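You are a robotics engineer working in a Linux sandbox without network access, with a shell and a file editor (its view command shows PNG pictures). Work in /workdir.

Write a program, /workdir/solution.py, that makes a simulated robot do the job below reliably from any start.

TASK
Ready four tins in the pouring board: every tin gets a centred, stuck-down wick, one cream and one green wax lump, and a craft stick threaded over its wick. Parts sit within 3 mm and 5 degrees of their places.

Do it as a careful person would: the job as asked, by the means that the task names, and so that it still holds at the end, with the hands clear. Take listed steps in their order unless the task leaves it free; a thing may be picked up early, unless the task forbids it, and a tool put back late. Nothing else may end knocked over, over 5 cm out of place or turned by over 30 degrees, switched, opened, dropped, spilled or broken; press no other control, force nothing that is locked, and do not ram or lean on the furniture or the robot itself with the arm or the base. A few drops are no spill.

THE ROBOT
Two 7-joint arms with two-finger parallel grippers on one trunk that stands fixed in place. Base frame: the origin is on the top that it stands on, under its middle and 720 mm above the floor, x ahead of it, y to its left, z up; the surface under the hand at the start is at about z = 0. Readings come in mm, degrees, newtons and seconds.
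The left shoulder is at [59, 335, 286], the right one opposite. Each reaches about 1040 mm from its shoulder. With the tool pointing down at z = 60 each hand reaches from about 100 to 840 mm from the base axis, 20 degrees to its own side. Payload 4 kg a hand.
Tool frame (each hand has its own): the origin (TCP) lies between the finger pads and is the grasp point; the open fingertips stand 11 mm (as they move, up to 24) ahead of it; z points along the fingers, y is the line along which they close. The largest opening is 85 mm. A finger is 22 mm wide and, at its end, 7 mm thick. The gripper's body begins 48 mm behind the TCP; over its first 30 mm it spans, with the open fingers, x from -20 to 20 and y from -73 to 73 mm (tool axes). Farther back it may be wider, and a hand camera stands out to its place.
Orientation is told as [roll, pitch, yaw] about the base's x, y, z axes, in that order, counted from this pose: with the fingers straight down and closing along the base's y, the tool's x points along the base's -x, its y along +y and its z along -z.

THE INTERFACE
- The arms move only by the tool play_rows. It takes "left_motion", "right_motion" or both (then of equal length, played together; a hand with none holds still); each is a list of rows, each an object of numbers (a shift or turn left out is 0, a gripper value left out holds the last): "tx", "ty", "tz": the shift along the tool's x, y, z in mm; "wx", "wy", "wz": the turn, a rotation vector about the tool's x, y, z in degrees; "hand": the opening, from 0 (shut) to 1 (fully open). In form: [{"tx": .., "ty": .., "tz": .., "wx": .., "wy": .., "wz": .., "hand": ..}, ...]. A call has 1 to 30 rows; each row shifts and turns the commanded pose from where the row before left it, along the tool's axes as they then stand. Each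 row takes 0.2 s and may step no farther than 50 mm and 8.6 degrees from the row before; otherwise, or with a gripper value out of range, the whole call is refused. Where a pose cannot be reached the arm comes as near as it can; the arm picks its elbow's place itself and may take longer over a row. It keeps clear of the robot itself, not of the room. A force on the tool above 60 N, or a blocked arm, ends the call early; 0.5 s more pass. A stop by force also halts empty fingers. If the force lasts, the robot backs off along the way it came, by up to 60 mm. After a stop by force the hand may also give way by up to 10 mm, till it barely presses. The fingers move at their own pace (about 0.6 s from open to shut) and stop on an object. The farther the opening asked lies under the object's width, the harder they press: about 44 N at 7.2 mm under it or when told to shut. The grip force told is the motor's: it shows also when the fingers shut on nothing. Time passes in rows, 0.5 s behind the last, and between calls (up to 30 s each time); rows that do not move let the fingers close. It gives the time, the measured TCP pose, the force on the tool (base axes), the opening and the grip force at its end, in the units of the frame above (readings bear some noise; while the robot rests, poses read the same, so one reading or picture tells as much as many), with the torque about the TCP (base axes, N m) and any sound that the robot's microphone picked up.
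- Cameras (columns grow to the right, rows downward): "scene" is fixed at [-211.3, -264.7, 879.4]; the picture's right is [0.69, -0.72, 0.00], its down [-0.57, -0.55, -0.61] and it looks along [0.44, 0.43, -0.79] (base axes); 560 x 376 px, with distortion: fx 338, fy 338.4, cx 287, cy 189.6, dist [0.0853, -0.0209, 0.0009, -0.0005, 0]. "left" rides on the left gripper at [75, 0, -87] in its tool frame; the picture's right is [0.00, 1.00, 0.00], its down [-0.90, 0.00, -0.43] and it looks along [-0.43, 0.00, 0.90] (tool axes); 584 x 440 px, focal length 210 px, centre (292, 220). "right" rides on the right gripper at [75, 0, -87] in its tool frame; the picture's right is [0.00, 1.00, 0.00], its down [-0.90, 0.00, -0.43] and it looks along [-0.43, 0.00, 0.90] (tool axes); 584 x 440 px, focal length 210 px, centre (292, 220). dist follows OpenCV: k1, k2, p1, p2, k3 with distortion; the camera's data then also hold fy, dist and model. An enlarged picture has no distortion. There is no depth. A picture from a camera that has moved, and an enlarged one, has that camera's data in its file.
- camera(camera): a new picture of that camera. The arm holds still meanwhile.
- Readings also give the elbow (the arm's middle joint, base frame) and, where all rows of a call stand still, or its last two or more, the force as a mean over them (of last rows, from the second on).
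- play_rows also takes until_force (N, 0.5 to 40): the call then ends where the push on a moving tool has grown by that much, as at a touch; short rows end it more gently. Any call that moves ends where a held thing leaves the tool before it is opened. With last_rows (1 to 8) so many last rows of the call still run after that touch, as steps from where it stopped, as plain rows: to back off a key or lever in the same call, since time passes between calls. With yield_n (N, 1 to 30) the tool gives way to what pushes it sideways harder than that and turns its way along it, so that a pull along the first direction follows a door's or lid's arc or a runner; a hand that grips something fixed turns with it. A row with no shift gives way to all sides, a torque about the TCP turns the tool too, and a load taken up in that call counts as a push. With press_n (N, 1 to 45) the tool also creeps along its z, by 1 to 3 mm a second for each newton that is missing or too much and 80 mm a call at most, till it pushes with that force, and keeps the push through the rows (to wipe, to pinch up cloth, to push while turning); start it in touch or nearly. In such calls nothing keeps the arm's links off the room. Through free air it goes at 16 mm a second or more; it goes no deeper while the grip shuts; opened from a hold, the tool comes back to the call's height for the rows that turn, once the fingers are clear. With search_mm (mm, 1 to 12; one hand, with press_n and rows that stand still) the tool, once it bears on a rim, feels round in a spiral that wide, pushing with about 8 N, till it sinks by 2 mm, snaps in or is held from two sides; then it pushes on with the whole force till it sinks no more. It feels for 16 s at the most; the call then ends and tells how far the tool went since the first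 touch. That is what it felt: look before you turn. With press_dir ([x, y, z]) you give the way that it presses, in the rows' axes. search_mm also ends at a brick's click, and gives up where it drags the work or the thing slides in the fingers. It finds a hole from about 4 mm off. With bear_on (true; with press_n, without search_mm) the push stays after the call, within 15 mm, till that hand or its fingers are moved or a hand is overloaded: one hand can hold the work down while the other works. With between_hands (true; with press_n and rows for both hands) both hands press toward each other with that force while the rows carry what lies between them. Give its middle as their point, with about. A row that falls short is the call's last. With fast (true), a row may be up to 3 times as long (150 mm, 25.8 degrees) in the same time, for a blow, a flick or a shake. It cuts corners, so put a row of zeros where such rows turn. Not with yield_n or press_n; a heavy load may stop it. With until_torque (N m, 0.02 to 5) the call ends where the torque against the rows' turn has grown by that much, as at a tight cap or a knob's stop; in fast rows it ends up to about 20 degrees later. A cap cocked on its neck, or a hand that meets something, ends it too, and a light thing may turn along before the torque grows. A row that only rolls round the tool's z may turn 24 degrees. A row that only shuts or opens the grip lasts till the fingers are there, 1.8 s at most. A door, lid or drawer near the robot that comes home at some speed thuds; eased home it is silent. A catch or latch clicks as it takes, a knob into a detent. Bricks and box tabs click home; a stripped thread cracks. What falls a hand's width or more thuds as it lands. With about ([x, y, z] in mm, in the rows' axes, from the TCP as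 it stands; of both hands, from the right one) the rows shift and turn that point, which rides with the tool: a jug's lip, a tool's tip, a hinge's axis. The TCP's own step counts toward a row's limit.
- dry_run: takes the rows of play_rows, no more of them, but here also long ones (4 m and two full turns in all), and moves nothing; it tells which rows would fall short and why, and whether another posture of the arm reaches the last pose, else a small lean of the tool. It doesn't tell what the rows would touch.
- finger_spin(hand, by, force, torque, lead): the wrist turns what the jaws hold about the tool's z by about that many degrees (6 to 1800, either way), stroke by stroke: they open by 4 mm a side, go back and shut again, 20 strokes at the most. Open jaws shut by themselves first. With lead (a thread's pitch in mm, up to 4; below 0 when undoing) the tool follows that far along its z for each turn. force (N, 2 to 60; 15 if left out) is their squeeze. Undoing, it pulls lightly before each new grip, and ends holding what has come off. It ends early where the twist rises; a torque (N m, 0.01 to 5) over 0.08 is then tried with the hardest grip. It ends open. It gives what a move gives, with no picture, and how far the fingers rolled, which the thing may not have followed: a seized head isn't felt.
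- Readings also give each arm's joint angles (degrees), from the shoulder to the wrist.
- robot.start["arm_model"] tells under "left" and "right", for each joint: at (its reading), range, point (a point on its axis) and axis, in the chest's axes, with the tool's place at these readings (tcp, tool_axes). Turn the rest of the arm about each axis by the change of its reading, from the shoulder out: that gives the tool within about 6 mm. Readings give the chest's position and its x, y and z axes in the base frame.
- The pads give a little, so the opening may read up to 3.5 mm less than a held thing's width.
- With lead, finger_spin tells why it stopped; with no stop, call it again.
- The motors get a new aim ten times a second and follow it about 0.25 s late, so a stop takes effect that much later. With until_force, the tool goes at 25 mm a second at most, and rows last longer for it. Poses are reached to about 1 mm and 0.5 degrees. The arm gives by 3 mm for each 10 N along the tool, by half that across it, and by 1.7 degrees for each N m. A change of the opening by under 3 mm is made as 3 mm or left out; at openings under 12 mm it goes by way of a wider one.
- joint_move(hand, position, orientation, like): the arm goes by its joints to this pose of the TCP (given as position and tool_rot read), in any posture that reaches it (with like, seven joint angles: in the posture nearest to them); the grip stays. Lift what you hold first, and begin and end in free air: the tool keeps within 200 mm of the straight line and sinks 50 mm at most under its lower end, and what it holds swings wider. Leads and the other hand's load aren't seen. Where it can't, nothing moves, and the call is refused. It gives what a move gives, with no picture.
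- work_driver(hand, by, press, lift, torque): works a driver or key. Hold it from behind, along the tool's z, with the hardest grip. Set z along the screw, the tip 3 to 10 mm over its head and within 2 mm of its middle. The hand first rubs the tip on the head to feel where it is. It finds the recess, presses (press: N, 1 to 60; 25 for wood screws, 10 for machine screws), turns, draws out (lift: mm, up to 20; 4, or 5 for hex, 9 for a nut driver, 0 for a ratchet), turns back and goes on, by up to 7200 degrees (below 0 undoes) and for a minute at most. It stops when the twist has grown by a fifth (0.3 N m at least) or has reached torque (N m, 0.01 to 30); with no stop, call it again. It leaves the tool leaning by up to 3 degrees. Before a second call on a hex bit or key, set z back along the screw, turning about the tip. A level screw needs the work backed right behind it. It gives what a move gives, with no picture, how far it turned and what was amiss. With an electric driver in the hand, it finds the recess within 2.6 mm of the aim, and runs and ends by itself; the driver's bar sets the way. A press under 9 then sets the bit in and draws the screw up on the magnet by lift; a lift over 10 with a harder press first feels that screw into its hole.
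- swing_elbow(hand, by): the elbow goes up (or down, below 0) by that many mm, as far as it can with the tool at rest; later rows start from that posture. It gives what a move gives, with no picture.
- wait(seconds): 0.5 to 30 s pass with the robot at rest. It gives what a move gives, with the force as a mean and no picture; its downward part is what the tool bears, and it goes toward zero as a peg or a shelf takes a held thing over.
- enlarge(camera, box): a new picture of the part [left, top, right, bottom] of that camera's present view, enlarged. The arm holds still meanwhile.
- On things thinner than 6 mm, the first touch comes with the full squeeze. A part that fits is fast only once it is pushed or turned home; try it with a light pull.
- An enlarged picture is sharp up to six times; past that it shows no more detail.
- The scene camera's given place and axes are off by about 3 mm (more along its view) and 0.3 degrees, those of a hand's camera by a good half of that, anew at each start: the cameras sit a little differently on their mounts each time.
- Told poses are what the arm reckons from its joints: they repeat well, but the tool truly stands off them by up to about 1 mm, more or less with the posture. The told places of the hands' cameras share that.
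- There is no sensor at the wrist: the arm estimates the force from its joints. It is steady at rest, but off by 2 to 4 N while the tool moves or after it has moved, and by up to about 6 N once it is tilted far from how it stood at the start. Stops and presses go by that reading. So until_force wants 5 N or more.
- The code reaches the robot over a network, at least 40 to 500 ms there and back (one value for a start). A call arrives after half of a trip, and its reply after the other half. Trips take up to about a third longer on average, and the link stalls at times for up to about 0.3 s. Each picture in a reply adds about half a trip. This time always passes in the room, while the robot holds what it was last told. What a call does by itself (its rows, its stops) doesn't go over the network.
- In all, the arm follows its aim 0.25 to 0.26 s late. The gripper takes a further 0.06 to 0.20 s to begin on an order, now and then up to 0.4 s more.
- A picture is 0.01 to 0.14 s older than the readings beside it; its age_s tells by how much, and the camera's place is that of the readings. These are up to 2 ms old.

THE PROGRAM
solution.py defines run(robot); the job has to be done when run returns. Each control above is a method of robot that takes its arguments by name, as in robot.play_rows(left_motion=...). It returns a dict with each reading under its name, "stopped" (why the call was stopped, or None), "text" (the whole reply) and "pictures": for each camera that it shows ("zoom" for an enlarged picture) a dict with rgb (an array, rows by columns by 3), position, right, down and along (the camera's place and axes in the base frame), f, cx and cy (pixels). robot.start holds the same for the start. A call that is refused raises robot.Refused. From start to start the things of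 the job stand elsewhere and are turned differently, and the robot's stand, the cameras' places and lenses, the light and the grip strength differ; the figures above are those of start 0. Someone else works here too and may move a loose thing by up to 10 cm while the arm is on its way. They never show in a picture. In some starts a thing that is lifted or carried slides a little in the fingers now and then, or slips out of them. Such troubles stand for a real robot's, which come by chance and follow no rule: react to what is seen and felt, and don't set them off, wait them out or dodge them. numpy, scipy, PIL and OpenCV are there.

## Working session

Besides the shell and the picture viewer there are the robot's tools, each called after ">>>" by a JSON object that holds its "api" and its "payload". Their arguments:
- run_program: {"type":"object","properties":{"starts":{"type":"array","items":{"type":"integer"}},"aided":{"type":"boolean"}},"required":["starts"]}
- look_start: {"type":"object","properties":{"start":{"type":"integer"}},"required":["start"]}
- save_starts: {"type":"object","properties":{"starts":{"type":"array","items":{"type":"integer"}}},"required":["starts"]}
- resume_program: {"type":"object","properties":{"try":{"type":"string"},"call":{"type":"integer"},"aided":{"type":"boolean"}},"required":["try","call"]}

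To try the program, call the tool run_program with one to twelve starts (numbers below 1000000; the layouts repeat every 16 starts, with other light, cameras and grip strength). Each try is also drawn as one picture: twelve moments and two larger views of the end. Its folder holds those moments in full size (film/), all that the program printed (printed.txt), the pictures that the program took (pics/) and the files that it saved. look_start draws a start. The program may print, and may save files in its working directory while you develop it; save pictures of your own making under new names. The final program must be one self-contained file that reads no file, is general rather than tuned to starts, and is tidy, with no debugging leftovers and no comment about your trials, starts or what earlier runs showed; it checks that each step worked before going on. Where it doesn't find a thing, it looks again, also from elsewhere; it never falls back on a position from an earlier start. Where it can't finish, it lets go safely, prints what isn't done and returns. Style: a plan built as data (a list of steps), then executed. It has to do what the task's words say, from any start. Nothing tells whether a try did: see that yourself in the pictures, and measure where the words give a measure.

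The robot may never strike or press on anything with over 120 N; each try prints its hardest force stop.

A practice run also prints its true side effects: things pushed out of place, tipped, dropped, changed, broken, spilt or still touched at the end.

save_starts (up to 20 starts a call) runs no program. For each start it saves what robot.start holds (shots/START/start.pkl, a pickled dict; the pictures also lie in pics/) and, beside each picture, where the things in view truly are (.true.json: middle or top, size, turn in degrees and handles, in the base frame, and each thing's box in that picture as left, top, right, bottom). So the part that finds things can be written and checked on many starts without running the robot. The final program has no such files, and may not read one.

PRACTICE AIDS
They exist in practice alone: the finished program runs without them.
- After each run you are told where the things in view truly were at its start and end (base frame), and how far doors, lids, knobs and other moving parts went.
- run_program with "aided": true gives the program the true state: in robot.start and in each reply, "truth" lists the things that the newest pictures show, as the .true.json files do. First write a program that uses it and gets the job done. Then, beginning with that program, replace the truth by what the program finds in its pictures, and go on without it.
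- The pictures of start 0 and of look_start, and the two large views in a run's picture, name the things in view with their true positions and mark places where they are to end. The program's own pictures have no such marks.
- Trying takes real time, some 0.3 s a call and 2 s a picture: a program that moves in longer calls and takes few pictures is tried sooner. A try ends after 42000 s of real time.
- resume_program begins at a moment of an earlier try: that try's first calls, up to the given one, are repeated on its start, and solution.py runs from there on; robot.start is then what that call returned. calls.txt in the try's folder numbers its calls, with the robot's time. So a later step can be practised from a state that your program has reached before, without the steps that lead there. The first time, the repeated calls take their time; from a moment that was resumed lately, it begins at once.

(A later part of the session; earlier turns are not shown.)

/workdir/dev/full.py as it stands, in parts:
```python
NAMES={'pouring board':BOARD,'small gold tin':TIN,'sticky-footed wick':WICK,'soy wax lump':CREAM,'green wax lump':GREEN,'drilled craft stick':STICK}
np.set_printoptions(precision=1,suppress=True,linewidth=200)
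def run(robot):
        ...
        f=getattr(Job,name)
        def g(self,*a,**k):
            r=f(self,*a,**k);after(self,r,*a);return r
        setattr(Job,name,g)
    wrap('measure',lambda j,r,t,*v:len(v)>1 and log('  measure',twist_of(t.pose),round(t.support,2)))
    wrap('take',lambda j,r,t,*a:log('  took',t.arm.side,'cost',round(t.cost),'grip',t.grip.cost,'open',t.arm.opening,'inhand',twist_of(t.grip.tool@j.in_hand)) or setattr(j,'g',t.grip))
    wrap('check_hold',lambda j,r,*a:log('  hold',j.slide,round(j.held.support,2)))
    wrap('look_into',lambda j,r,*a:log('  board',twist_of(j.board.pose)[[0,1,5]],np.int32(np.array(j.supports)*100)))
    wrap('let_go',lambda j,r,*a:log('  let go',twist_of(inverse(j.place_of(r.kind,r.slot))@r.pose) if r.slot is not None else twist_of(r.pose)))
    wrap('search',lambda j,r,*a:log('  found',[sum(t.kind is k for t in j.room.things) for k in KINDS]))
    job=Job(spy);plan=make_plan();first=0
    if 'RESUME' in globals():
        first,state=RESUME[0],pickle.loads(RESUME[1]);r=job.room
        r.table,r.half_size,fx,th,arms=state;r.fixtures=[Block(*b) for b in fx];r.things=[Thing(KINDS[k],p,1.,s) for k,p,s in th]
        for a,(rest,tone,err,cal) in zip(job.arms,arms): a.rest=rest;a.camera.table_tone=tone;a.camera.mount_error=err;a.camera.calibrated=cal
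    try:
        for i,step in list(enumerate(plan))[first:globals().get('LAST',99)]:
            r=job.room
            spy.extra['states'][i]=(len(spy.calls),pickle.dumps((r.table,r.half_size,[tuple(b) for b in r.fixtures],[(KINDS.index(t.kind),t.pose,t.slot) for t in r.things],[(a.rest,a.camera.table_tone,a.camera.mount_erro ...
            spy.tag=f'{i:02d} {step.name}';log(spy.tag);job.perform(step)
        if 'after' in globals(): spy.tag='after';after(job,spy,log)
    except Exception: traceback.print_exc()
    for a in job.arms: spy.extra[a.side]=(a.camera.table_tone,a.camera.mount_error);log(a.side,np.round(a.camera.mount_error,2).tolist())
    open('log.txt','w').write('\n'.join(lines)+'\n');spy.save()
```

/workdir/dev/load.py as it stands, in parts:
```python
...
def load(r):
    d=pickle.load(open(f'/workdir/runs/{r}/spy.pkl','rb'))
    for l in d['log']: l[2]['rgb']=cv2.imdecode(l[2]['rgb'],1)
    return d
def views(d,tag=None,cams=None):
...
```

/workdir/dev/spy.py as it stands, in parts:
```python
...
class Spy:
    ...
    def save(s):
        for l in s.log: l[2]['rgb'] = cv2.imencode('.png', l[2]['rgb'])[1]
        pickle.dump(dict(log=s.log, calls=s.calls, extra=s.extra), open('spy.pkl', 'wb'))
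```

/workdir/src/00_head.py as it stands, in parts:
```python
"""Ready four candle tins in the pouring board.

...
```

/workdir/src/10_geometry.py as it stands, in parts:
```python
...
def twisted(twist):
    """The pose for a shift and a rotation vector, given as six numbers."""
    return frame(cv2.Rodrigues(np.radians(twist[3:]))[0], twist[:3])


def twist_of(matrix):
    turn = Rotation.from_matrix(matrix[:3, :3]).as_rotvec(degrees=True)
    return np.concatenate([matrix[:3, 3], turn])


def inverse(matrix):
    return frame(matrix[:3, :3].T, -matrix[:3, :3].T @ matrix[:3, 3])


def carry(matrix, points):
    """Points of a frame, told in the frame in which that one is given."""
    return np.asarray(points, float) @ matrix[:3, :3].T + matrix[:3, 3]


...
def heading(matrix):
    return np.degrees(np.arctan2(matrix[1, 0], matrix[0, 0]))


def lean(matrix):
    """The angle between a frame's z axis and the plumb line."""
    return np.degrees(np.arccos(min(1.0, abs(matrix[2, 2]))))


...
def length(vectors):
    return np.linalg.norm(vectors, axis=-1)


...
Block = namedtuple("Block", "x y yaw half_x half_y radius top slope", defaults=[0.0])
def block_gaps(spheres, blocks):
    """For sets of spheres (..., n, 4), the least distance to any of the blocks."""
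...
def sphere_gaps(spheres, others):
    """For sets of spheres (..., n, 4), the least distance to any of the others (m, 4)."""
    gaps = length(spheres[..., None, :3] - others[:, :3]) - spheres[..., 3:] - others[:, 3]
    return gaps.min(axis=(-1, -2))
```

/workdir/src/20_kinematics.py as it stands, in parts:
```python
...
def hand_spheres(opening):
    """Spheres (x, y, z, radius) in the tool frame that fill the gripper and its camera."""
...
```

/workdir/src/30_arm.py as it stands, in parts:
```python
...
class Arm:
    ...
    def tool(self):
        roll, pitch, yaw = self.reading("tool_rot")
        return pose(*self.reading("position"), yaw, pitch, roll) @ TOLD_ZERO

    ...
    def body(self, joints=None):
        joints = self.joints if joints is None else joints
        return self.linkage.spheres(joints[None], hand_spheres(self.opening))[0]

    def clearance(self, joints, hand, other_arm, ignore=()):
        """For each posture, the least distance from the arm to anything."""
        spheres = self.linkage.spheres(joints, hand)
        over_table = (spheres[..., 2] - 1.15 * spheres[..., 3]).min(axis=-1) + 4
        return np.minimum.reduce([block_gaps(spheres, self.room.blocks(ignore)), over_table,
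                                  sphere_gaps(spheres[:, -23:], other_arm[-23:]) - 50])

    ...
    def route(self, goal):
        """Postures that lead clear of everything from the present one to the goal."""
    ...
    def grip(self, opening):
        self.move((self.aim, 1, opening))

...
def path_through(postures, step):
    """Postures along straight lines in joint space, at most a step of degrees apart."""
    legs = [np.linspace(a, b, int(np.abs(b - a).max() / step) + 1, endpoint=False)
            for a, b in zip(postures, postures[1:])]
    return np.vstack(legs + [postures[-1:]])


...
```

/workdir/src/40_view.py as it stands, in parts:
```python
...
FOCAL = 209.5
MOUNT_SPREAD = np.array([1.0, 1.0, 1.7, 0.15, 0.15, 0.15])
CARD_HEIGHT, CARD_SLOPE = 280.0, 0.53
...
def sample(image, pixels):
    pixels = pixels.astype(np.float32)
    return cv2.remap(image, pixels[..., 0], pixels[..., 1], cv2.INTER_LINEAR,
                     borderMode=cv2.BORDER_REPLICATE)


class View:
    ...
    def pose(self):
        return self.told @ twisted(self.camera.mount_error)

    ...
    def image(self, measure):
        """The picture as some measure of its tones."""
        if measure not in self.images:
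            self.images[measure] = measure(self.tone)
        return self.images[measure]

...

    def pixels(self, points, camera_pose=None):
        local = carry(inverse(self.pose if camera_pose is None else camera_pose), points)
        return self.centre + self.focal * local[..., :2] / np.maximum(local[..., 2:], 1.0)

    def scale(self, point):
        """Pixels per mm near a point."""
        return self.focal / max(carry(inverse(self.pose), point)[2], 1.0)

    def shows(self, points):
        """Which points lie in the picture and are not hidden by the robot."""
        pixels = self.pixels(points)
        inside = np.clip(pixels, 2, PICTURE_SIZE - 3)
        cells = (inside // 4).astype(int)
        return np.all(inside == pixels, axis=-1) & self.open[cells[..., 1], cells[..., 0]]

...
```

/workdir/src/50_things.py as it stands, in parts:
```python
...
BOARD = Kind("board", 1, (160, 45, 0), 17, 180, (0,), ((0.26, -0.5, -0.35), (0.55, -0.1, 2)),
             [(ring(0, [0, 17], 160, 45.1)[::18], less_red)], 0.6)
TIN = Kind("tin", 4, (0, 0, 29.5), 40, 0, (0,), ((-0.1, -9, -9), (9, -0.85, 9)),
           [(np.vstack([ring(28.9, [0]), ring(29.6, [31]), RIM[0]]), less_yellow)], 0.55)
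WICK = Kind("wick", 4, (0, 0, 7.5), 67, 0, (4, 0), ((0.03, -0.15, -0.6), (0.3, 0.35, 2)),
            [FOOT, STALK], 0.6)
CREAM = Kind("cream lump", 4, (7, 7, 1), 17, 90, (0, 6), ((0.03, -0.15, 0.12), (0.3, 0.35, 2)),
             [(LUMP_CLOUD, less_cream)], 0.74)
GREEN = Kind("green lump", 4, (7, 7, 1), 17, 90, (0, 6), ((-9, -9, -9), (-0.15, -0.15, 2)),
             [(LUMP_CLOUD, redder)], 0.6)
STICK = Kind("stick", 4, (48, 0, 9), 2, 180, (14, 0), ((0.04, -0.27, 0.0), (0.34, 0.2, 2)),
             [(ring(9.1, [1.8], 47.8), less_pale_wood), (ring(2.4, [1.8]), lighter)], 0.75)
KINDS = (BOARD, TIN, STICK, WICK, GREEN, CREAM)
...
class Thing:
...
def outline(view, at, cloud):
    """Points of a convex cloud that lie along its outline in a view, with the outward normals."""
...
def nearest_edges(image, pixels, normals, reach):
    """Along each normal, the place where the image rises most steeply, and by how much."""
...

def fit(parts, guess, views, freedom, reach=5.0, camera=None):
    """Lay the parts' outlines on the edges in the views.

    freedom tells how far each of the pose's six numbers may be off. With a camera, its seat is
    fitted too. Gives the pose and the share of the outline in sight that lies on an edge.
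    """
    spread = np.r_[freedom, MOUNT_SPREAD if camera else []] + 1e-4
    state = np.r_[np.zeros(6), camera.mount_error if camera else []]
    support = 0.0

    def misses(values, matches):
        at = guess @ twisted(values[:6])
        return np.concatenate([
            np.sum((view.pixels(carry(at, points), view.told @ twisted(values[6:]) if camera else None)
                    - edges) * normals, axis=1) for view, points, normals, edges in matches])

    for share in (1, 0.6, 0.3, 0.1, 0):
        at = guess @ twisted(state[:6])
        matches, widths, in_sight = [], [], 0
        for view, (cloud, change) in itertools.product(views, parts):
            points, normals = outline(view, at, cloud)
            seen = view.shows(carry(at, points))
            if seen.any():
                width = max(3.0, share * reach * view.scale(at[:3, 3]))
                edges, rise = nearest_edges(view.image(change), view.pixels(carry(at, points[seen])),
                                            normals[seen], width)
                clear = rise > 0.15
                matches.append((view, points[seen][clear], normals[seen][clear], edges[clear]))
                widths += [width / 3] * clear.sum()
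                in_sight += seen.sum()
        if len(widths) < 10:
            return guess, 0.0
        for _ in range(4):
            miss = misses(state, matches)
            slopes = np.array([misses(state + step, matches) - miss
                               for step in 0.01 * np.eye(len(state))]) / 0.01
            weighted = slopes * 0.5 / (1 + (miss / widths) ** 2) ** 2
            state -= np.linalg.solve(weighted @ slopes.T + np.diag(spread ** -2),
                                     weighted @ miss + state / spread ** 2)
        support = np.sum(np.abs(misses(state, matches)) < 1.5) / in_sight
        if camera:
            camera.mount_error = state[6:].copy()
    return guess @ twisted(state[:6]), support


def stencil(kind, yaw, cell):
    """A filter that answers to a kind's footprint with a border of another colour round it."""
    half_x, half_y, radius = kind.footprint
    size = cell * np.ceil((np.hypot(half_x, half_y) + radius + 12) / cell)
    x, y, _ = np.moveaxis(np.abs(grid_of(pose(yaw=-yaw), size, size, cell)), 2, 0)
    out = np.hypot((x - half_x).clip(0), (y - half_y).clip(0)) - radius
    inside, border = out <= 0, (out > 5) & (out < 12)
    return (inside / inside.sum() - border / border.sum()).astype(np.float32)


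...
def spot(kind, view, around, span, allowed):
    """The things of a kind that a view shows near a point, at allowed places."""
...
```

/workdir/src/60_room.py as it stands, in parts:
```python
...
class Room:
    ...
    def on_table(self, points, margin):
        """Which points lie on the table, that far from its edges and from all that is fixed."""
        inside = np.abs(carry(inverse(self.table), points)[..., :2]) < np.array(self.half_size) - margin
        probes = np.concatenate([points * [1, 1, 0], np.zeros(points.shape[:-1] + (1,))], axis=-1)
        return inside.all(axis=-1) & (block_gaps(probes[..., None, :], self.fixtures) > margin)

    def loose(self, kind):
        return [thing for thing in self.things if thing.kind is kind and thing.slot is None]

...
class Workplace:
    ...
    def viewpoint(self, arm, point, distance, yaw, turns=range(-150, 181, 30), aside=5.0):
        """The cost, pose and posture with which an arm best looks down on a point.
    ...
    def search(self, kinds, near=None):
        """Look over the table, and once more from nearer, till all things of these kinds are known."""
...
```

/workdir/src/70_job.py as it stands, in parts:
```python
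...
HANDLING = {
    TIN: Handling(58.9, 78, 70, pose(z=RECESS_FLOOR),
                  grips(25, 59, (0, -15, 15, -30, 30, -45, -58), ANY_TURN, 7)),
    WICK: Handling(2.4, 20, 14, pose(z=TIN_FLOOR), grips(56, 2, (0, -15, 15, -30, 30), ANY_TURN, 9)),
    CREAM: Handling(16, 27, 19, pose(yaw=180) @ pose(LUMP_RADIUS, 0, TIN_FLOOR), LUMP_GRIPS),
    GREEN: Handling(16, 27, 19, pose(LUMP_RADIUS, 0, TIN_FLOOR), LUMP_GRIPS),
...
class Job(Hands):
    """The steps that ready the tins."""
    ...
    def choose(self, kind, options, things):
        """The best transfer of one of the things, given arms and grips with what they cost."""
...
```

```bash
cd /workdir && sed -i 's/j.place_of(r.kind,r.slot)/j.place_of(HANDLING[r.kind],r.slot)/; s/except Exception: traceback.print_exc()/except Exception: log(traceback.format_exc());builtins.print("CRASH")/; s/globals()\[.print.\]=lambda.*/globals()["print"]=lambda *a:log("!!" if ":" in str(a[0]) else " ",*a)/' dev/full.py && cat >> dev/load.py <<'E'
def job_at(r,step,call=None):
    d=pickle.load(open(f'/workdir/runs/{r}/spy.pkl','rb'));n,s=d['extra']['states'][step];st={}
    for c in d['calls'][:call or n]: st.update(c[3])
    class R: start=st
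    job=Job(R);r=job.room
    r.table,r.half_size,fx,th,arms=pickle.loads(s);r.fixtures=[Block(*b) for b in fx];r.things=[Thing(KINDS[k],p,1.,s) for k,p,s in th]
    for a,(rest,tone,err,cal) in zip(job.arms,arms): a.rest=rest;a.camera.table_tone=tone;a.camera.mount_error=err;a.camera.calibrated=cal
    return job
E
head -24 runs/025_start64/log.txt | cut -c1-120; head -12 runs/025_start65/log.txt; cat runs/025_start67/log.txt | head -12
cat > /tmp/a.py <<'E'
exec(open('/workdir/dev/load.py').read())
for r in ('025_start64','025_start65'):
    j=job_at(r,1);print(twist_of(j.room.table),j.room.half_size);print(np.array(j.room.fixtures[4:8]))
    for a in j.arms:
        print(a.side,a.joints,a.rest,a.tool[:3,3],a.clearance(np.array([a.joints,a.rest]),hand_spheres(85),a.partner.body()))
E
python3 /tmp/a.py
```

```text
[0 0s] 00 look over the table
[127 287s]   found [1, 3, 4, 4, 4, 4]
[127 287s] 01 tin 1 into the board
[142 330s] !! tin 1 into the board: the tin is not where it was seen
[147 338s] !! tin 1 into the board: the tin is not where it was seen
[154 357s] !! tin 1 into the board: joint_move was refused: it found no way there; nothing moved
[160 362s] !! tin 1 into the board: joint_move was refused: it found no way there; nothing moved
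[162 366s] 02 tin 1 pressed home
[162 366s] !! tin 1 pressed home: no arm reaches that recess
[164 368s] !! tin 1 pressed home: no arm reaches that recess
[166 371s] !! tin 1 pressed home: no arm reaches that recess
[168 373s] !! tin 1 pressed home: no arm reaches that recess
[170 375s] 03 tin 2 into the board
[174 378s] !! tin 2 into the board: joint_move was refused: it found no way there; nothing moved
[180 385s] !! tin 2 into the board: joint_move was refused: it found no way there; nothing moved
[186 391s] !! tin 2 into the board: joint_move was refused: it found no way there; nothing moved
[192 398s] !! tin 2 into the board: joint_move was refused: it found no way there; nothing moved
[194 402s] 04 tin 2 pressed home
[194 402s] !! tin 2 pressed home: no arm reaches that recess
[196 404s] !! tin 2 pressed home: no arm reaches that recess
[198 406s] !! tin 2 pressed home: no arm reaches that recess
[200 409s] !! tin 2 pressed home: no arm reaches that recess
[202 412s] 05 tin 3 into the board
[206 414s] !! tin 3 into the board: joint_move was refused: it found no way there; nothing moved
[0 0s] 00 look over the table
[39 78s] !! look over the table: the left arm has no clear way
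[77 154s] !! look over the table: the left arm has no clear way
[113 234s] !! look over the table: the left arm has no clear way
[149 318s] !! look over the table: the left arm has no clear way
[151 326s] 01 tin 1 into the board
[168 357s]   measure [615.6 305.9  -0.   -0.   -0.    0. ] 0.8
[173 364s]   took left cost 134 grip 0 open 58.0 inhand [ 0.2 -0.  -0.7  0.1 -0.1  0.2]
[181 378s]   board [393.5 219.6 150.1] [100 100]
[183 380s]   hold [ 0.1  0.   0.1  0.   0.  -0. ] 0.69
[187 387s] left [-0.32, -0.75, 0.92, -0.01, -0.17, -0.12]
[187 387s] right [0.0, 0.0, 0.0, 0.0, 0.0, 0.0]
[0 0s] 00 look over the table
[62 128s]   found [1, 4, 4, 4, 4, 4]
[62 128s] 01 tin 1 into the board
[89 175s]   measure [400.3 712.3  -0.   -0.    0.    0. ] 0.82
[94 182s]   took left cost 138 grip 0 open 58.9 inhand [ 0.7 -0.  -0.1  0.   0.   0.2]
[99 190s]   board [253.1 109.4 173.8] [100 100]
[102 193s]   hold [ 0.2 -0.   0.1  0.   0.1 -0. ] 0.65
[111 204s] left [-1.02, 1.36, -4.6, -0.04, 0.14, -0.11]
[111 204s] right [0.0, 0.0, 0.0, 0.0, 0.0, 0.0]
[ 346.67 -227.28    0.      0.      0.     -0.1 ] (np.float64(397.9825014647125), np.float64(972.3227642317263))
[[1234.65 -228.83   -0.1   500.   3000.      0.   3000.      0.  ]
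 [ 349.22 1235.04   -0.1  3000.    500.      0.   3000.      0.  ]
 [ 629.22  527.41   -0.1   116.75  225.      0.    280.      0.53]]
left [-94.3  -6.7   4.3  86.4   0.6 100.5 -96.3] [-99.22  -6.75   0.    86.56   0.   100.19 -95.8 ] [ 18.2 586.6 450.5] [56.21 56.15]
right [ 111.9   -0.9  -22.   133.8    6.5   60.9 -158.8] [ -95.57   -6.75    0.     86.56    0.    100.19 -136.  ] [ -20.3 -204.7  193. ] [33.76 56.15]
[189.29 -19.33   0.     0.     0.   -44.85] (np.float64(398.65537610670333), np.float64(1022.967193269361))
[[ 913.7  -552.4   -44.85  500.   3000.      0.   3000.      0.  ]
 [1261.08 1057.6   -44.85 3000.    500.      0.   3000.      0.  ]
 [ 962.14  349.54  -44.85  111.75  232.5     0.    280.      0.53]
 [ 818.94 -646.11  -44.85  500.   3000.      0.   3000.      0.  ]]
left [ 72.6 -24.2  -1.8 110.1  -0.8  94.1 -74. ] [-96.11  -6.75   0.    86.56   0.   100.19   0.  ] [ 91.6 192.5 382.5] [44.01 56.15]
right [ 15.2  -6.9   0.7  86.6   0.  100.2 117.1] [ 14.83  -6.75   0.    86.56   0.   100.19 116.7 ] [ 310.9 -263.5  450.2] [56.11 56.15]
```

```bash
cd /workdir && python3 dev/ev.py 025_start64 TIN; cat > /tmp/a.py <<'E'
exec(open('/workdir/dev/load.py').read())
d=load('025_start64')
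for n in range(148,162):
    c=d['calls'][n-1];print(n,c[1],np.round(c[2].get('like',0)),np.round(c[2].get('position',0)),c[3].get('left_joint angles'))
import shutil;a=cv2.imread('pics/m.png')[...,::-1]
V=views(d,'01 tin')
save([a]+[v.rgb for v in V if v.focal<220][:3],W=1800)
E
python3 /tmp/a.py; grep -n -i "refus" runs/025_start64/calls.txt | head -3 | cut -c1-400
```

```text
tin true [47, 47, 50, 51, 53, 53, 54, 57, 59, 62, 63] 
 false [51, 56, 57, 69]
148 play_rows 0 0 [-94.3, -6.7, 4.3, 86.4, 0.6, 100.5, -96.3]
149 play_rows 0 0 [-94.3, -6.7, 4.3, 86.4, 0.6, 100.5, -96.3]
150 play_rows 0 0 [-94.3, -6.7, 4.3, 86.4, 0.6, 100.5, -96.3]
151 joint_move [ 71.  67.   0.  31. -15.  80.  82.] [222. 370. 108.] [-94.2, -6.7, 4.4, 86.4, 0.6, 100.5, -96.3]
152 camera 0 0 None
153 enlarge 0 0 None
154 joint_move [-99.  -7.   0.  87.   0. 100. -96.] [ 18. 587. 450.] [-94.3, -6.7, 4.3, 86.4, 0.6, 100.5, -96.8]
155 play_rows 0 0 [-94.3, -6.7, 4.3, 86.4, 0.6, 100.5, -96.8]
156 play_rows 0 0 [-94.3, -6.7, 4.3, 86.4, 0.6, 100.5, -96.8]
157 play_rows 0 0 [-94.3, -6.7, 4.3, 86.4, 0.6, 100.5, -96.8]
158 joint_move [ 71.  67.   0.  31. -15.  80.  82.] [221. 370. 108.] [-94.3, -6.7, 4.3, 86.4, 0.6, 100.5, -96.8]
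159 camera 0 0 None
160 enlarge 0 0 None
161 play_rows 0 0 [-94.3, -6.7, 4.3, 86.4, 0.6, 100.5, -96.8]
```

View /workdir/pics/m.png

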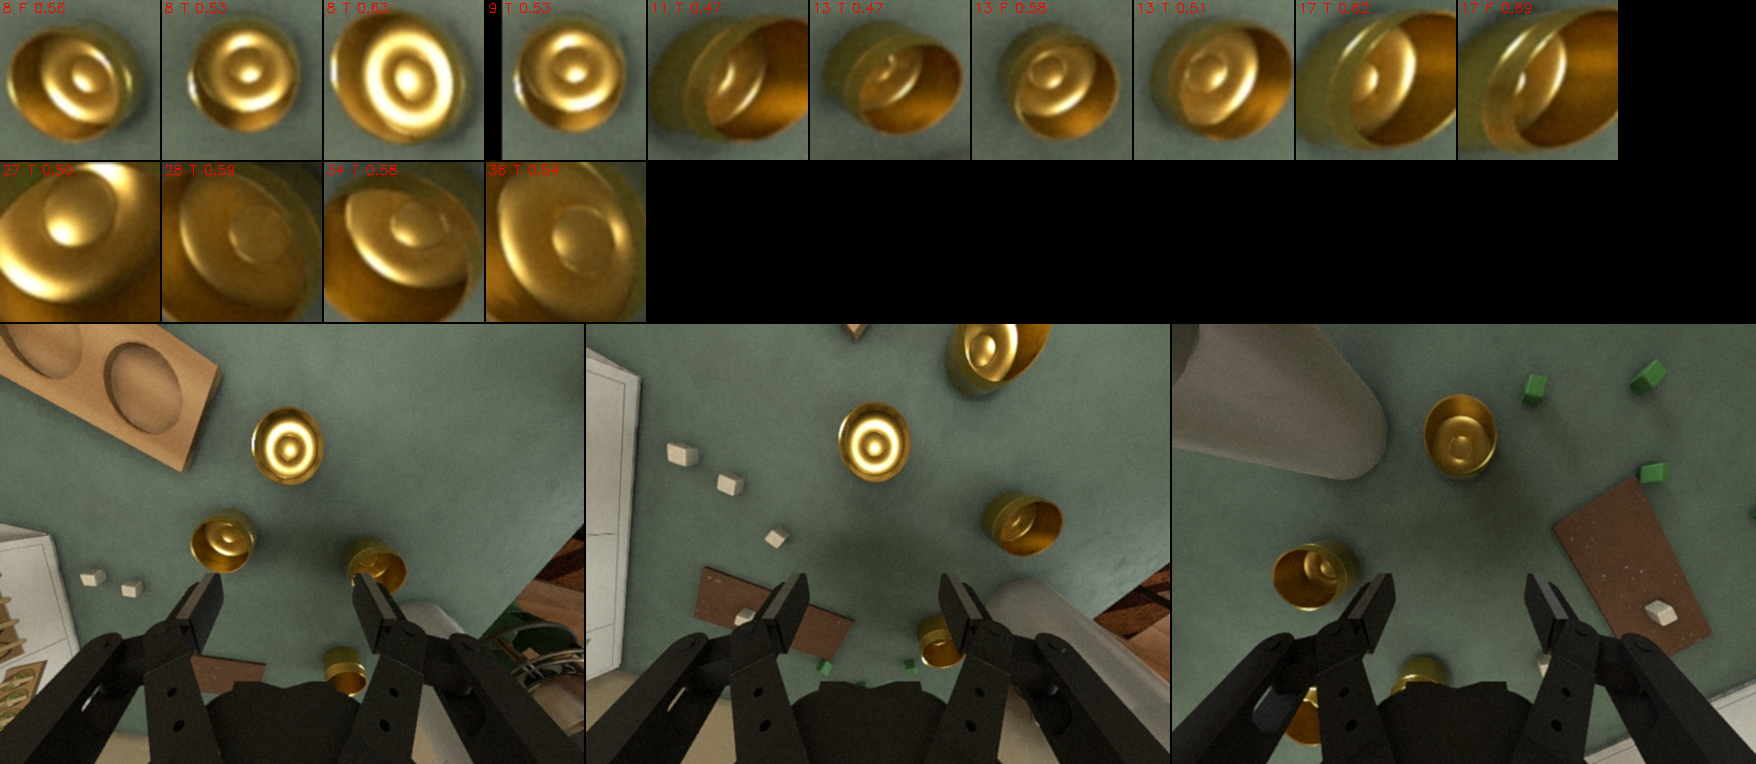

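```bash
cd /workdir && cat > /tmp/a.py <<'E'
exec(open('/workdir/dev/load.py').read())
j=job_at('025_start64',3,174)
print([(t.kind.name,t.pose[:3,3]) for t in j.room.loose(TIN)])
tr=j.choose(TIN,[(g.cost,a,g) for a in j.arms for g in HANDLING[TIN].grips],j.room.loose(TIN))
print(tr.cost,tr.arm.side,lean(tr.grip.tool),tr.approach.posture,tr.approach.start[:3,3],tr.arm.joints)
print(tr.arm.route(tr.approach.posture))
a=tr.arm
for q in (a.joints,tr.approach.posture):
    S=a.body(q);print([round(block_gaps(S,[b]),1) for b in j.room.fixtures],sphere_gaps(S,a.partner.body()))
for a in j.arms:
  for g in HANDLING[TIN].grips:
    tr=j.choose(TIN,[(0,a,g)],j.room.loose(TIN));print(a.side,g.cost,round(tr.cost,1),tr.approach and tr.approach.posture.round())
d=load('025_start64');V=[v for v in views(d,'01 tin') if v.focal<220][:2]
ims=[]
for v,p in zip(V,[(287,152),(328,254)][::-1]):
    at,s=fit(TIN.parts,pose(*p),[v],(8,8,.3,0,0,0),10);print(at[:3,3],s)
    P,n=outline(v,at,TIN.parts[0][0]);px=v.pixels(carry(at,P));E,r=nearest_edges(v.image(less_yellow),px,n,3);print(((E-px)*n).sum(1)[::6].round(1),r[::6])
    print(sample(v.tone,px[3][None,None]+np.arange(-5,7)[None,:,None]*n[3])[0].T)
E
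python3 /tmp/a.py
```

```text
[('tin', array([133.41, 420.73,  -0.  ]))]
206.88074271742457 right 29.999999999999993 [ 72.4   68.53   0.    29.05 -30.05  77.25  83.03] [138.67 417.69 130.52] [ 70.3  67.4  -1.9  30.  -13.1  80.2  81.2]
[[ 70.3   67.4   -1.9   30.   -13.1   80.2   81.2 ]
 [ 70.3   67.4   -1.9   30.   -13.1   80.2   81.2 ]
 [ 72.4   68.53   0.    29.05 -30.05  77.25  83.03]
 [ 72.4   68.53   0.    29.05 -30.05  77.25  83.03]]
[np.float64(190.2), np.float64(70.8), np.float64(54.6), np.float64(51.5), np.float64(392.5), np.float64(305.1), np.float64(275.1)] 109.77043393376238
[np.float64(184.6), np.float64(60.0), np.float64(5.9), np.float64(52.7), np.float64(411.0), np.float64(263.2), np.float64(333.2)] 93.09606455323163
left 0 inf None
left 75 inf None
left 105 inf None
left 150 112.4 [  -5.   18.   20.  140.    8.   51. -161.]
left 210 16.6 [-56.  20.   0. 135.  -2.  55.  -2.]
left 225 101.2 [  23.   35.   40.  135.    2.   56. -148.]
left 290 95.3 [  13.   49.   40.  125.   -3.   69. -146.]
right 0 inf None
right 75 inf None
right 105 inf None
right 150 56.9 [ 72.  69.   0.  29. -30.  77.  83.]
right 210 81.1 [ 72.  69.   0.  29. -30.  77. -97.]
right 225 15.8 [ 67.  69.   0.  39. -47.  73.  98.]
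right 290 8.4 [ 63.  72.   0.  42. -61.  75. 109.]
[328.26 255.18  -0.1 ] 0.7950819672131147
[-1.1 -2.7 -0.7 -1.4 -1.3 -1.6 -1.2 -1.3 -1.6 -1.9 -2.   1.2 -1.1 -0.7 -0.8  0.1 -2.7  0.1  0.1  0.3 -0.3 -0.1  0.1] [0.44 0.63 0.77 0.95 0.89 0.89 0.98 0.68 1.02 0.94 0.87 0.39 0.9  0.97 0.95 0.69 0.8  0.26 0.47 0.56 0.61 0.53 0.48]
[[ 0.24  0.21  0.2   0.2   0.18  0.13  0.07  0.01 -0.01 -0.    0.01  0.  ]
 [-0.59 -0.42 -0.37 -0.38 -0.36 -0.26 -0.16 -0.08 -0.04 -0.03 -0.04 -0.05]
 [ 0.26  0.46  0.43  0.17 -0.13 -0.31 -0.43 -0.49 -0.5  -0.47 -0.44 -0.41]]
[287.93 152.11  -0.14] 0.8951612903225806
[-3.2 -2.2 -1.  -0.9 -0.4 -0.5 -0.3  0.1  0.2 -0.4  0.8  0.7 -2.7  1.2  0.8  0.3  0.  -0.5 -0.6 -0.7 -1.  -0.8 -3.5 -0.1  0.8  1.5 -1.  -3.5 -1.8 -1.5 -3.  -2.5 -3.  -3.  -3.  -1.  -2.   1.4 -1.7
 -3.2] [0.94 0.93 1.05 0.96 0.97 0.94 0.89 0.93 0.97 0.94 0.72 0.68 0.67 0.22 0.42 0.44 0.49 0.56 0.53 0.48 0.37 0.23 0.   0.16 0.74 0.03 0.01 0.   0.03 0.   0.   0.   0.   0.   0.   0.   0.   0.89 0.92
 0.93]
[[ 0.44  0.38  0.27  0.16  0.07  0.02 -0.   -0.    0.    0.01  0.   -0.  ]
 [-0.98 -0.66 -0.36 -0.17 -0.05 -0.01  0.01  0.01  0.01  0.02  0.02  0.02]
 [-0.02  0.    0.05  0.08  0.08  0.08  0.1   0.12  0.13  0.13  0.13  0.14]]
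```

```bash
cd /workdir && python3 - <<'E'
f='src/50_things.py'
s=open(f).read()
a=s.index('def fit(');b=s.index('def stencil(')
s=s[:a]+'''def fit(parts, guess, views, freedom, reach=5.0, camera=None):
    """Lay the parts' outlines on the edges in the views.

    freedom tells how far each of the pose's six numbers may be off. Blur may make an outline
    look a little swollen. With a camera, its seat is fitted too. Gives the pose and the share
    of the outline in sight that lies on an edge.
    """
    spread = np.r_[freedom, 0.25, MOUNT_SPREAD if camera else []] + 1e-4
    state = np.r_[np.zeros(7), camera.mount_error if camera else []]
    steps = 0.01 * np.eye(len(state))[spread > 1e-3]
    support = 0.0

    def misses(values, matches):
        at, seat = guess @ twisted(values[:6]), twisted(values[7:]) if camera else None
        return values[6] + np.concatenate([
            np.sum((view.pixels(carry(at, points), seat) - edges) * normals, axis=1)
            for view, points, normals, edges in matches])

    for share in (1, 0.6, 0.3, 0.1, 0):
        at = guess @ twisted(state[:6])
        matches, widths, in_sight = [], [], 0
        for view, (cloud, change) in itertools.product(views, parts):
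            points, normals = outline(view, at, cloud)
            seen = view.shows(carry(at, points))
            if seen.any():
                points, normals = points[seen], normals[seen]
                width = max(3.0, share * reach * view.scale(at[:3, 3]))
                expected = view.pixels(carry(at, points)) + state[6] * normals
                edges, rise = nearest_edges(view.image(change), expected, normals, width)
                clear = rise > 0.15
                matches.append((view, points[clear], normals[clear], edges[clear]))
                widths += [width / 3] * clear.sum()
                in_sight += len(points)
        if len(widths) < 10:
            return guess, 0.0
        for _ in range(4):
            miss = misses(state, matches)
            slopes = steps.T @ [misses(state + step, matches) - miss for step in steps] / 0.01 ** 2
            weighted = slopes * 0.5 / (1 + (miss / widths) ** 2) ** 2
            state -= np.linalg.solve(weighted @ slopes.T + np.diag(spread ** -2),
                                     weighted @ miss + state / spread ** 2)
            state[6] = np.clip(state[6], -2, 2)
        support = np.sum(np.abs(misses(state, matches)) < 1.5) / in_sight
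        if camera:
            camera.mount_error = state[7:].copy()
    return guess @ twisted(state[:6]), support


'''+s[b:]
open(f,'w').write(s)
def sub(f,a,b,n=1):
    s=open(f).read();assert a in s,(f,a);open(f,'w').write(s.replace(a,b,n))
sub('src/40_view.py','''    def pixels(self, points, camera_pose=None):
        local = carry(inverse(self.pose if camera_pose is None else camera_pose), points)
''','''    def pixels(self, points, seat=None):
        local = carry(inverse(self.pose if seat is None else self.told @ seat), points)
''')
sub('src/40_view.py','[1.0, 1.0, 1.7, 0.15, 0.15, 0.15]','[1.2, 1.2, 2.5, 0.17, 0.17, 0.17]')
E
cat > dev/ev.py <<'E'
# survey detection statistics against truth: python3 dev/ev.py "KIND KIND" runs...
exec(open('/workdir/dev/load.py').read())
NAMES={'pouring board':BOARD,'small gold tin':TIN,'sticky-footed wick':WICK,'soy wax lump':CREAM,'green wax lump':GREEN,'drilled craft stick':STICK}
LAY=pickle.load(open('/workdir/dev/layouts.pkl','rb'))
K=[globals()[k] for k in sys.argv[1].split()];ims=[];T={k:[] for k in K};F={k:[] for k in K};P={k:k.proof for k in K};E={k:[] for k in K}
for r in sys.argv[2:]:
  d=load(r);room=job_at(r,1).room;lay=LAY[int(r.split('start')[1])%16]
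  idx=[i for i,l in enumerate(d['log']) if l[0].startswith('00') and l[2]['f']>300][:14]
  for i in idx:
    v=views(d,[i])[0];c=v.pose[:3,3]*[1,1,0];v.camera.mount_error=np.zeros(6)
    for k in K:
      k.proof=.4
      for t in spot(k,v,c,400,lambda p:room.on_table(p,-8)):
        dd=min([length((t.middle-p)[:2]) for n,p,y,ti in lay if NAMES[n] is k]+[999])
        (T if dd<15 else F)[k].append(int(100*t.support))
        if dd<15: E[k].append(dd)
        if dd>=15 and t.support>P[k] or dd<15 and t.support<P[k]+.03:
            u=np.int32(v.pixels(t.middle).clip(0,(583,439)));im=cv2.copyMakeBorder(v.rgb,40,40,40,40,0)[u[1]:u[1]+80,u[0]:u[0]+80];im=cv2.resize(im,None,fx=1.5,fy=1.5)
            cv2.putText(im,f'{k.name[:2]}{r[-2:]}.{i} {"T" if dd<15 else "F"}{t.support*100:.0f}',(2,12),0,.45,(255,0,0));ims.append(im)
for k in K: print(k.name,'true',len(T[k]),sorted(T[k])[:20],'err',np.percentile(E[k],[50,90,100]),'\n false',len(F[k]),sorted(F[k])[-20:])
save(ims[:70])
E
cat > dev/mklay.py <<'E'
import glob,json,pickle,numpy as np,re
L={i:[] for i in range(16)}
def add(l,ts):
    for t in ts or []:
        p=np.array(t['centre'])
        if not any(n==t['name'] and np.linalg.norm(p-q)<8 for n,q,_,_ in L[l]): L[l].append((t['name'],p,t['yaw'],t.get('tilt',0)))
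for f in glob.glob('/workdir/shots/*/pics/*.true.json'):
    j=json.load(open(f));add(int(f.split('/')[3])%16,j if isinstance(j,list) else j['things'])
for f in glob.glob('/workdir/runs/*/spy.pkl'):
    for l in pickle.load(open(f,'rb'))['log']:
        if l[0].startswith('00'): add(int(re.search(r'start(\d+)',f)[1])%16,l[4])
print([len(v) for v in L.values()]);pickle.dump(L,open('/workdir/dev/layouts.pkl','wb'))
E
python3 dev/mklay.py; time python3 dev/ev.py "BOARD TIN STICK WICK GREEN CREAM" 025_start64 025_start65 025_start67 025_start68
```

```text
[19, 17, 16, 18, 18, 16, 17, 17, 17, 16, 18, 18, 16, 18, 16, 17]
board true 4 [88, 99, 100, 100] err [2.6  2.79 2.85] 
 false 2 [47, 47]
tin true 37 [52, 66, 77, 79, 80, 81, 82, 82, 84, 84, 85, 85, 86, 88, 88, 90, 90, 90, 91, 91] err [2.49 3.74 4.87] 
 false 0 []
stick true 21 [58, 77, 99, 99, 100, 100, 100, 100, 100, 100, 100, 100, 100, 100, 100, 100, 100, 100, 100, 100] err [ 2.33  3.9  14.67] 
 false 134 [56, 57, 57, 57, 58, 59, 61, 62, 62, 65, 69, 72, 96, 100, 100, 100, 100, 100, 100, 100]
wick true 36 [67, 71, 73, 76, 81, 82, 83, 83, 85, 85, 85, 85, 86, 86, 86, 87, 88, 88, 88, 89] err [2.45 3.84 6.25] 
 false 17 [41, 42, 42, 42, 44, 44, 44, 45, 45, 46, 47, 48, 48, 57, 69, 82, 84]
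green lump true 37 [93, 97, 97, 98, 100, 100, 100, 100, 100, 100, 100, 100, 100, 100, 100, 100, 100, 100, 100, 100] err [2.04 4.51 7.27] 
 false 12 [71, 90, 100, 100, 100, 100, 100, 100, 100, 100, 100, 100]
cream lump true 38 [80, 94, 94, 97, 97, 98, 98, 98, 100, 100, 100, 100, 100, 100, 100, 100, 100, 100, 100, 100] err [1.51 2.86 4.6 ] 
 false 124 [70, 70, 71, 71, 71, 71, 72, 72, 73, 73, 73, 75, 78, 90, 100, 100, 100, 100, 100, 100]
real	1m18.832s
user	1m18.938s
sys	0m0.300s
```

View /workdir/pics/m.png

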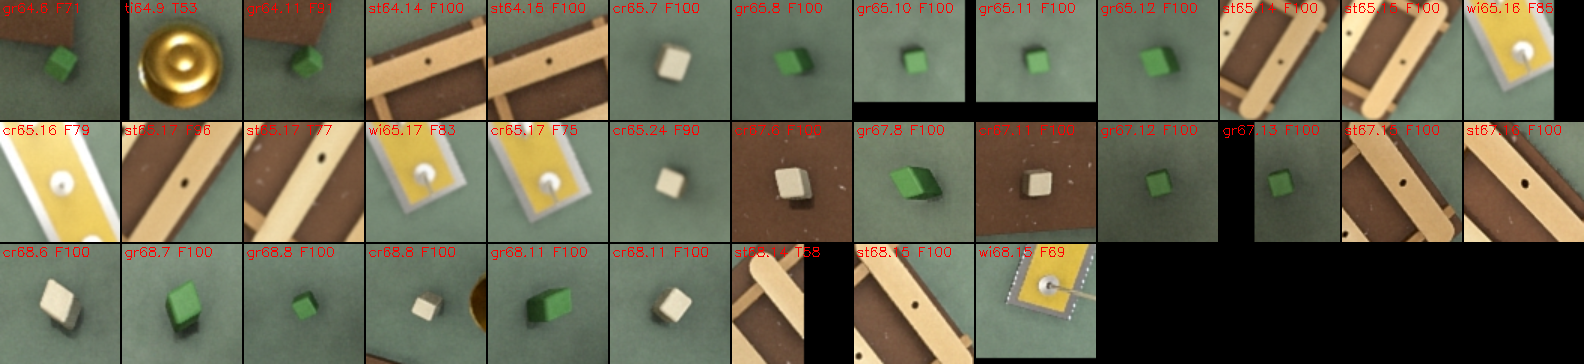

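```bash
cd /workdir && sed -i 's/less_cream)\], 0.74)/less_cream)], 0.82)/; s/lighter)\], 0.75)/lighter)], 0.8)/; s/less_yellow)\], 0.55)/less_yellow)], 0.5)/; s/\[FOOT, STALK\], 0.6)/[FOOT, STALK], 0.62)/' src/50_things.py && cat > /tmp/a.py <<'E'
exec(open('/workdir/dev/load.py').read())
d=pickle.load(open('runs/025_start65/spy.pkl','rb'))
for n in range(1,42):
    c=d['calls'][n-1]
    if 'time' in c[3]: print(n,c[1],c[2].get('hand'),np.round(c[3]['left_joint angles']),np.round(c[3]['left_position']),np.round(c[3]['right_joint angles'])[:2])
j=job_at('025_start65',1,39);a=j.arms[0]
print(a.route(a.rest));P=path_through(np.array([a.joints,a.rest]),15)
for q in P:
    S=a.body(q);print(q.round(),[round(block_gaps(S,[b])) for b in j.room.fixtures],round(sphere_gaps(S,a.partner.body())))
print(np.array(j.room.fixtures).round())
E
python3 /tmp/a.py; grep -n "wick for tin 1" runs/025_start64/log.txt
```

```text
1 play_rows None [  11.   -9.   25.   87.    4.  100. -166.] [304. 418. 450.] [47. 22.]
2 play_rows None [  11.   -8.   25.   87.    4.  100. -165.] [304. 419. 449.] [44. -7.]
3 joint_move left [ -17.   -7.    2.   87.    0.  100. -120.] [304. 419. 450.] [44. -7.]
5 play_rows None [ -6.  -7.  12.  87.   2. 100.  -2.] [305. 419. 450.] [44. -7.]
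7 play_rows None [  7.  -8.  22.  87.   3. 100. 116.] [305. 419. 450.] [44. -7.]
9 joint_move right [  7.  -8.  22.  87.   3. 100. 116.] [305. 419. 450.] [43. -7.]
11 play_rows None [  7.  -8.  22.  87.   3. 100. 116.] [305. 419. 450.] [36. -6.]
13 play_rows None [  7.  -8.  22.  87.   3. 100. 116.] [305. 419. 450.] [23. -7.]
15 joint_move right [  7.  -8.  22.  87.   3. 100. 116.] [305. 419. 450.] [ 9. -7.]
16 joint_move left [-22.  37.  -0.  42.  13.  92. 123.] [598. 614. 378.] [ 9. -7.]
19 joint_move right [-22.  37.  -0.  43.  13.  92. 123.] [598. 614. 378.] [ 9. -7.]
20 joint_move left [-26.   4.  -2.  88.   0.  88. 124.] [375. 471. 383.] [ 9. -7.]
23 joint_move right [-26.   4.  -2.  88.   0.  88. 124.] [375. 471. 383.] [ 9. -7.]
24 joint_move left [-13.  46.   1.  28.  -6.  92.  22.] [732. 450. 360.] [ 9. -7.]
27 joint_move right [-13.  46.   1.  28.  -6.  92.  22.] [732. 450. 361.] [10. -7.]
28 joint_move left [ 15.  34.   1.  46.  -1. 100.  -4.] [588. 192. 382.] [ 9. -7.]
31 joint_move right [ 15.  34.   1.  45.  -1. 100.  -4.] [589. 192. 382.] [10. -7.]
32 joint_move left [ 52.  23.  -1.  64.   0.  94. -43.] [349. -49. 383.] [10. -7.]
35 joint_move right [ 52.  23.  -1.  64.   0.  94. -43.] [349. -48. 383.] [10. -7.]
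36 joint_move left [ 70. -26.  -2. 111.  -1.  95. -61.] [ 96. 203. 382.] [10. -7.]
39 joint_move right [ 70. -25.  -2. 111.  -1.  95. -61.] [ 97. 203. 382.] [10. -7.]
40 play_rows None [ 70. -25.  -2. 111.  -1.  95. -61.] [ 97. 203. 382.] [10. -7.]
41 play_rows None [ 70. -25.  -2. 111.  -1.  95. -61.] [ 97. 203. 382.] [10. -7.]
[[ 69.6  -25.4   -1.5  110.6   -0.8   94.8  -61.4 ]
 [ 69.6  -25.4   -1.5  110.6   -0.8   94.8  -61.4 ]
 [-96.11  -6.75   0.    86.56   0.   100.19   0.  ]
 [-96.11  -6.75   0.    86.56   0.   100.19   0.  ]]
[ 70. -25.  -2. 111.  -1.  95. -61.] [242, 108, 43, 416, 519, 735, 680, 518, 731, 682, 517, 728, 682, 518, 729, 680] 378
[ 56. -24.  -1. 109.  -1.  95. -56.] [260, 137, 44, 426, 505, 779, 653, 504, 774, 655, 503, 772, 655, 504, 772, 653] 375
[ 42. -22.  -1. 107.  -1.  96. -51.] [286, 179, 45, 450, 497, 772, 630, 496, 768, 631, 495, 765, 631, 496, 766, 630] 383
[ 28. -21.  -1. 105.  -1.  96. -46.] [318, 216, 47, 486, 496, 726, 613, 495, 721, 614, 495, 719, 614, 496, 719, 613] 395
[ 14. -19.  -1. 103.  -1.  97. -41.] [344, 235, 48, 532, 502, 678, 589, 501, 674, 590, 500, 672, 590, 501, 672, 589] 423
[  1. -18.  -1. 101.  -0.  97. -36.] [336, 233, 49, 567, 517, 633, 577, 516, 629, 579, 515, 627, 579, 516, 627, 578] 465
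[-13. -16.  -1.  99.  -0.  97. -31.] [330, 211, 51, 556, 544, 594, 581, 543, 589, 584, 543, 587, 583, 544, 587, 583] 515
[-27. -15.  -1.  97.  -0.  98. -26.] [326, 187, 52, 547, 584, 563, 602, 583, 559, 605, 582, 556, 604, 583, 557, 604] 509
[-41. -13.  -0.  95.  -0.  98. -20.] [324, 171, 53, 541, 634, 544, 638, 633, 540, 641, 633, 537, 640, 633, 538, 640] 491
[-55. -11.  -0.  93.  -0.  99. -15.] [324, 165, 54, 539, 662, 539, 684, 661, 535, 687, 660, 532, 686, 661, 533, 686] 479
[-68. -10.  -0.  91.  -0.  99. -10.] [326, 168, 55, 539, 647, 550, 737, 646, 546, 739, 645, 543, 739, 646, 544, 739] 475
[-82.  -8.  -0.  89.  -0. 100.  -5.] [329, 178, 56, 542, 639, 578, 753, 638, 573, 754, 637, 571, 754, 638, 571, 753] 477
[-96.  -7.   0.  87.   0. 100.   0.] [332, 191, 56, 546, 637, 621, 749, 636, 616, 750, 635, 614, 750, 636, 614, 749] 484
[[   0.    0.    0.    0.    0.   80.  150.    0.]
 [   0.    0.    0.    0.    0.   45. 3000.    0.]
 [  60.  330.    0.    0.    0.   52.  345.    0.]
 [  60. -330.    0.    0.    0.   52.  345.    0.]
 [ 914. -552.  -45.  500. 3000.    0. 3000.    0.]
 [1261. 1058.  -45. 3000.  500.    0. 3000.    0.]
 [ 962.  350.  -45.  112.  232.    0.  280.    1.]
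 [ 819. -646.  -45.  500. 3000.    0. 3000.    0.]
 [1258. 1055.  -45. 3000.  500.    0. 3000.    0.]
 [ 962.  347.  -45.  109.  232.    0.  280.    1.]
 [ 818. -646.  -45.  500. 3000.    0. 3000.    0.]
 [1256. 1053.  -45. 3000.  500.    0. 3000.    0.]
 [ 960.  346.  -45.  109.  230.    0.  280.    1.]
 [ 819. -646.  -45.  500. 3000.    0. 3000.    0.]
 [1256. 1053.  -45. 3000.  500.    0. 3000.    0.]
 [ 960.  345.  -45.  109.  232.    0.  280.    1.]]
43:[266 485s] 09 wick for tin 1
44:[267 487s] !! wick for tin 1: the right arm has no clear way
45:[270 492s] !! wick for tin 1: the right arm has no clear way
46:[273 497s] !! wick for tin 1: the right arm has no clear way
47:[276 502s] !! wick for tin 1: the right arm has no clear way
```

```bash
cd /workdir && cat > /tmp/a.py <<'E'
exec(open('/workdir/dev/load.py').read())
j=job_at('025_start65',1,39);a=j.arms[0];j.room.fixtures=j.room.fixtures[:7];room=j.room
half_x,half_y=room.half_size;pitch=340
points = carry(room.table, list(itertools.product(
                np.linspace(0.6 * pitch - half_x, half_x - 0.7 * pitch, round(2 * half_x / pitch)),
                np.arange(half_y - 0.7 * pitch, -half_y, -pitch), [0])))
for p in points:
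    if room.on_table(p,-60) and length(p-(300,200,0))<850:
        c,t,q=j.viewpoint(a,p,470,heading(a.tool))
        if q is not None:
            r=a.route(q);print(p,round(c),q.round(),r is not None)
            if r is None:
                for q in path_through(np.array([a.joints,q]),10):
                    S=a.body(q);print('   ',q.round(),[round(block_gaps(S,[b])) for b in j.room.fixtures],round(sphere_gaps(S,a.partner.body())),a.clearance(q[None],hand_spheres(85),a.partner.body()))
print(j.arms[1].joints,j.arms[1].tool[:3,3])
j=job_at('025_start64',9);a=j.arms[1];print(a.joints)
for q in path_through(np.array([a.joints,a.rest]),10)[:9]:
    S=a.body(q);print('   ',q.round(),[round(block_gaps(S,[b])) for b in j.room.fixtures],round(sphere_gaps(S,a.partner.body())),a.clearance(q[None],hand_spheres(85),a.partner.body()))
E
python3 /tmp/a.py
```

```text
[604.89 674.46   0.  ] 198 [-49.  27.   0.  63. -13.  82.  59.] True
[365.1  433.42   0.  ] 14 [-22.  -3.   0.  95.   0.  87.  32.] True
[125.31 192.37   0.  ] 1 [ 76. -25.   0. 110.   0.  94. -67.] True
[-114.47  -48.67    0.  ] 39 [119.  13.   0.  78.   0.  89. -80.] False
    [ 70. -25.  -2. 111.  -1.  95. -61.] [242, 108, 43, 416, 519, 735, 680] 378 [43.19]
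    [ 80. -18.  -1. 104.  -1.  94. -65.] [240, 52, 49, 364, 483, 738, 703] 329 [49.32]
    [ 89. -10.  -1.  97.  -0.  93. -69.] [244, -14, 55, 314, 461, 759, 743] 290 [-13.56]
    [ 99.  -2.  -1.  91.  -0.  91. -72.] [244, -59, 57, 276, 456, 797, 754] 249 [-58.71]
    [109.   5.  -0.  84.  -0.  90. -76.] [236, -60, 57, 253, 473, 825, 756] 209 [-59.82]
    [119.  13.   0.  78.   0.  89. -80.] [222, 13, 53, 246, 512, 848, 764] 203 [13.09]
[-354.26 -289.72    0.  ] 261 [133.  36.   0.  48.   8.  83. -33.] True
[856.79 423.88   0.  ] 204 [-12.  45.   0.  31.  -6.  90.  21.] True
[617.   182.83   0.  ] 10 [ 15.  34.   0.  46.   0. 100.  -5.] True
[377.21 -58.21   0.  ] 7 [ 53.  23.   0.  64.   0.  93. -44.] True
[ 137.43 -299.26    0.  ] 423 [133.  20.  20.  89.  24.  66. -84.] False
    [ 70. -25.  -2. 111.  -1.  95. -61.] [242, 108, 43, 416, 519, 735, 680] 378 [43.19]
    [ 79. -19.   2. 107.   3.  91. -65.] [231, 79, 48, 371, 474, 736, 671] 329 [48.35]
    [ 88. -12.   5. 104.   6.  86. -68.] [219, 45, 54, 320, 434, 751, 674] 282 [45.3]
    [ 97.  -6.   8. 101.  10.  82. -71.] [207, -6, 57, 264, 402, 779, 680] 241 [-6.23]
    [106.   1.  11.  98.  14.  78. -74.] [194, -62, 57, 207, 380, 814, 701] 204 [-62.49]
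    [115.   7.  14.  95.  17.  74. -77.] [182, -68, 56, 155, 372, 832, 738] 162 [-68.23]
    [124.  14.  17.  92.  21.  70. -80.] [166, -30, 52, 122, 379, 852, 767] 120 [-29.84]
    [133.  20.  20.  89.  24.  66. -84.] [156, 22, 47, 117, 403, 871, 778] 94 [22.36]
[-102.36 -540.3     0.  ] 422 [119.  42.   0.  51.  24.  68. -55.] False
    [ 70. -25.  -2. 111.  -1.  95. -61.] [242, 108, 43, 416, 519, 735, 680] 378 [43.19]
    [ 77. -16.  -1. 102.   3.  91. -60.] [246, 58, 51, 348, 451, 750, 688] 303 [50.95]
    [ 84.  -6.  -1.  94.   6.  87. -60.] [251, 7, 56, 272, 392, 782, 695] 222 [6.76]
    [ 91.   3.  -1.  85.  10.  83. -59.] [251, -47, 57, 188, 347, 818, 728] 161 [-46.52]
    [ 98.  13.  -1.  77.  14.  80. -58.] [244, -73, 53, 107, 321, 841, 751] 92 [-73.25]
    [105.  23.  -0.  68.  17.  76. -57.] [244, -63, 45, 69, 318, 867, 755] 7 [-63.24]
    [112.  32.  -0.  60.  21.  72. -56.] [262, -27, 40, 58, 339, 894, 762] 29 [-26.82]
    [119.  42.   0.  51.  24.  68. -55.] [250, 14, 38, 127, 385, 919, 772] 131 [13.94]
[   9.7   -6.7   -4.4   86.4   -0.3  100.1 -109.5] [ 311.2 -262.8  449.9]
[ 70.1  66.8  -3.2  26.5 -11.7  84.1  79.9]
    [ 70.  67.  -3.  26. -12.  84.  80.] [192, 72, 55, 51, 393, 304, 287] 108 [50.88]
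    [ 63.  63.  -3.  29. -11.  85.  70.] [210, 109, 142, 48, 313, 335, 210] 180 [47.83]
    [ 55.  60.  -3.  32. -11.  86.  60.] [229, 141, 229, 45, 242, 374, 142] 249 [45.11]
    [ 48.  57.  -3.  35. -10.  86.  50.] [248, 171, 304, 43, 180, 428, 113] 318 [42.76]
    [ 40.  53.  -3.  37. -10.  87.  41.] [266, 195, 378, 41, 129, 498, 144] 375 [40.83]
    [32. 50. -2. 40. -9. 88. 31.] [284, 214, 451, 39, 83, 581, 182] 423 [39.33]
    [25. 47. -2. 43. -9. 88. 21.] [300, 230, 514, 38, 43, 674, 262] 462 [38.3]
    [17. 43. -2. 46. -8. 89. 11.] [315, 244, 535, 38, 11, 766, 348] 496 [11.44]
    [10. 40. -2. 48. -7. 90.  1.] [329, 256, 550, 38, -4, 843, 423] 522 [-3.52]
```

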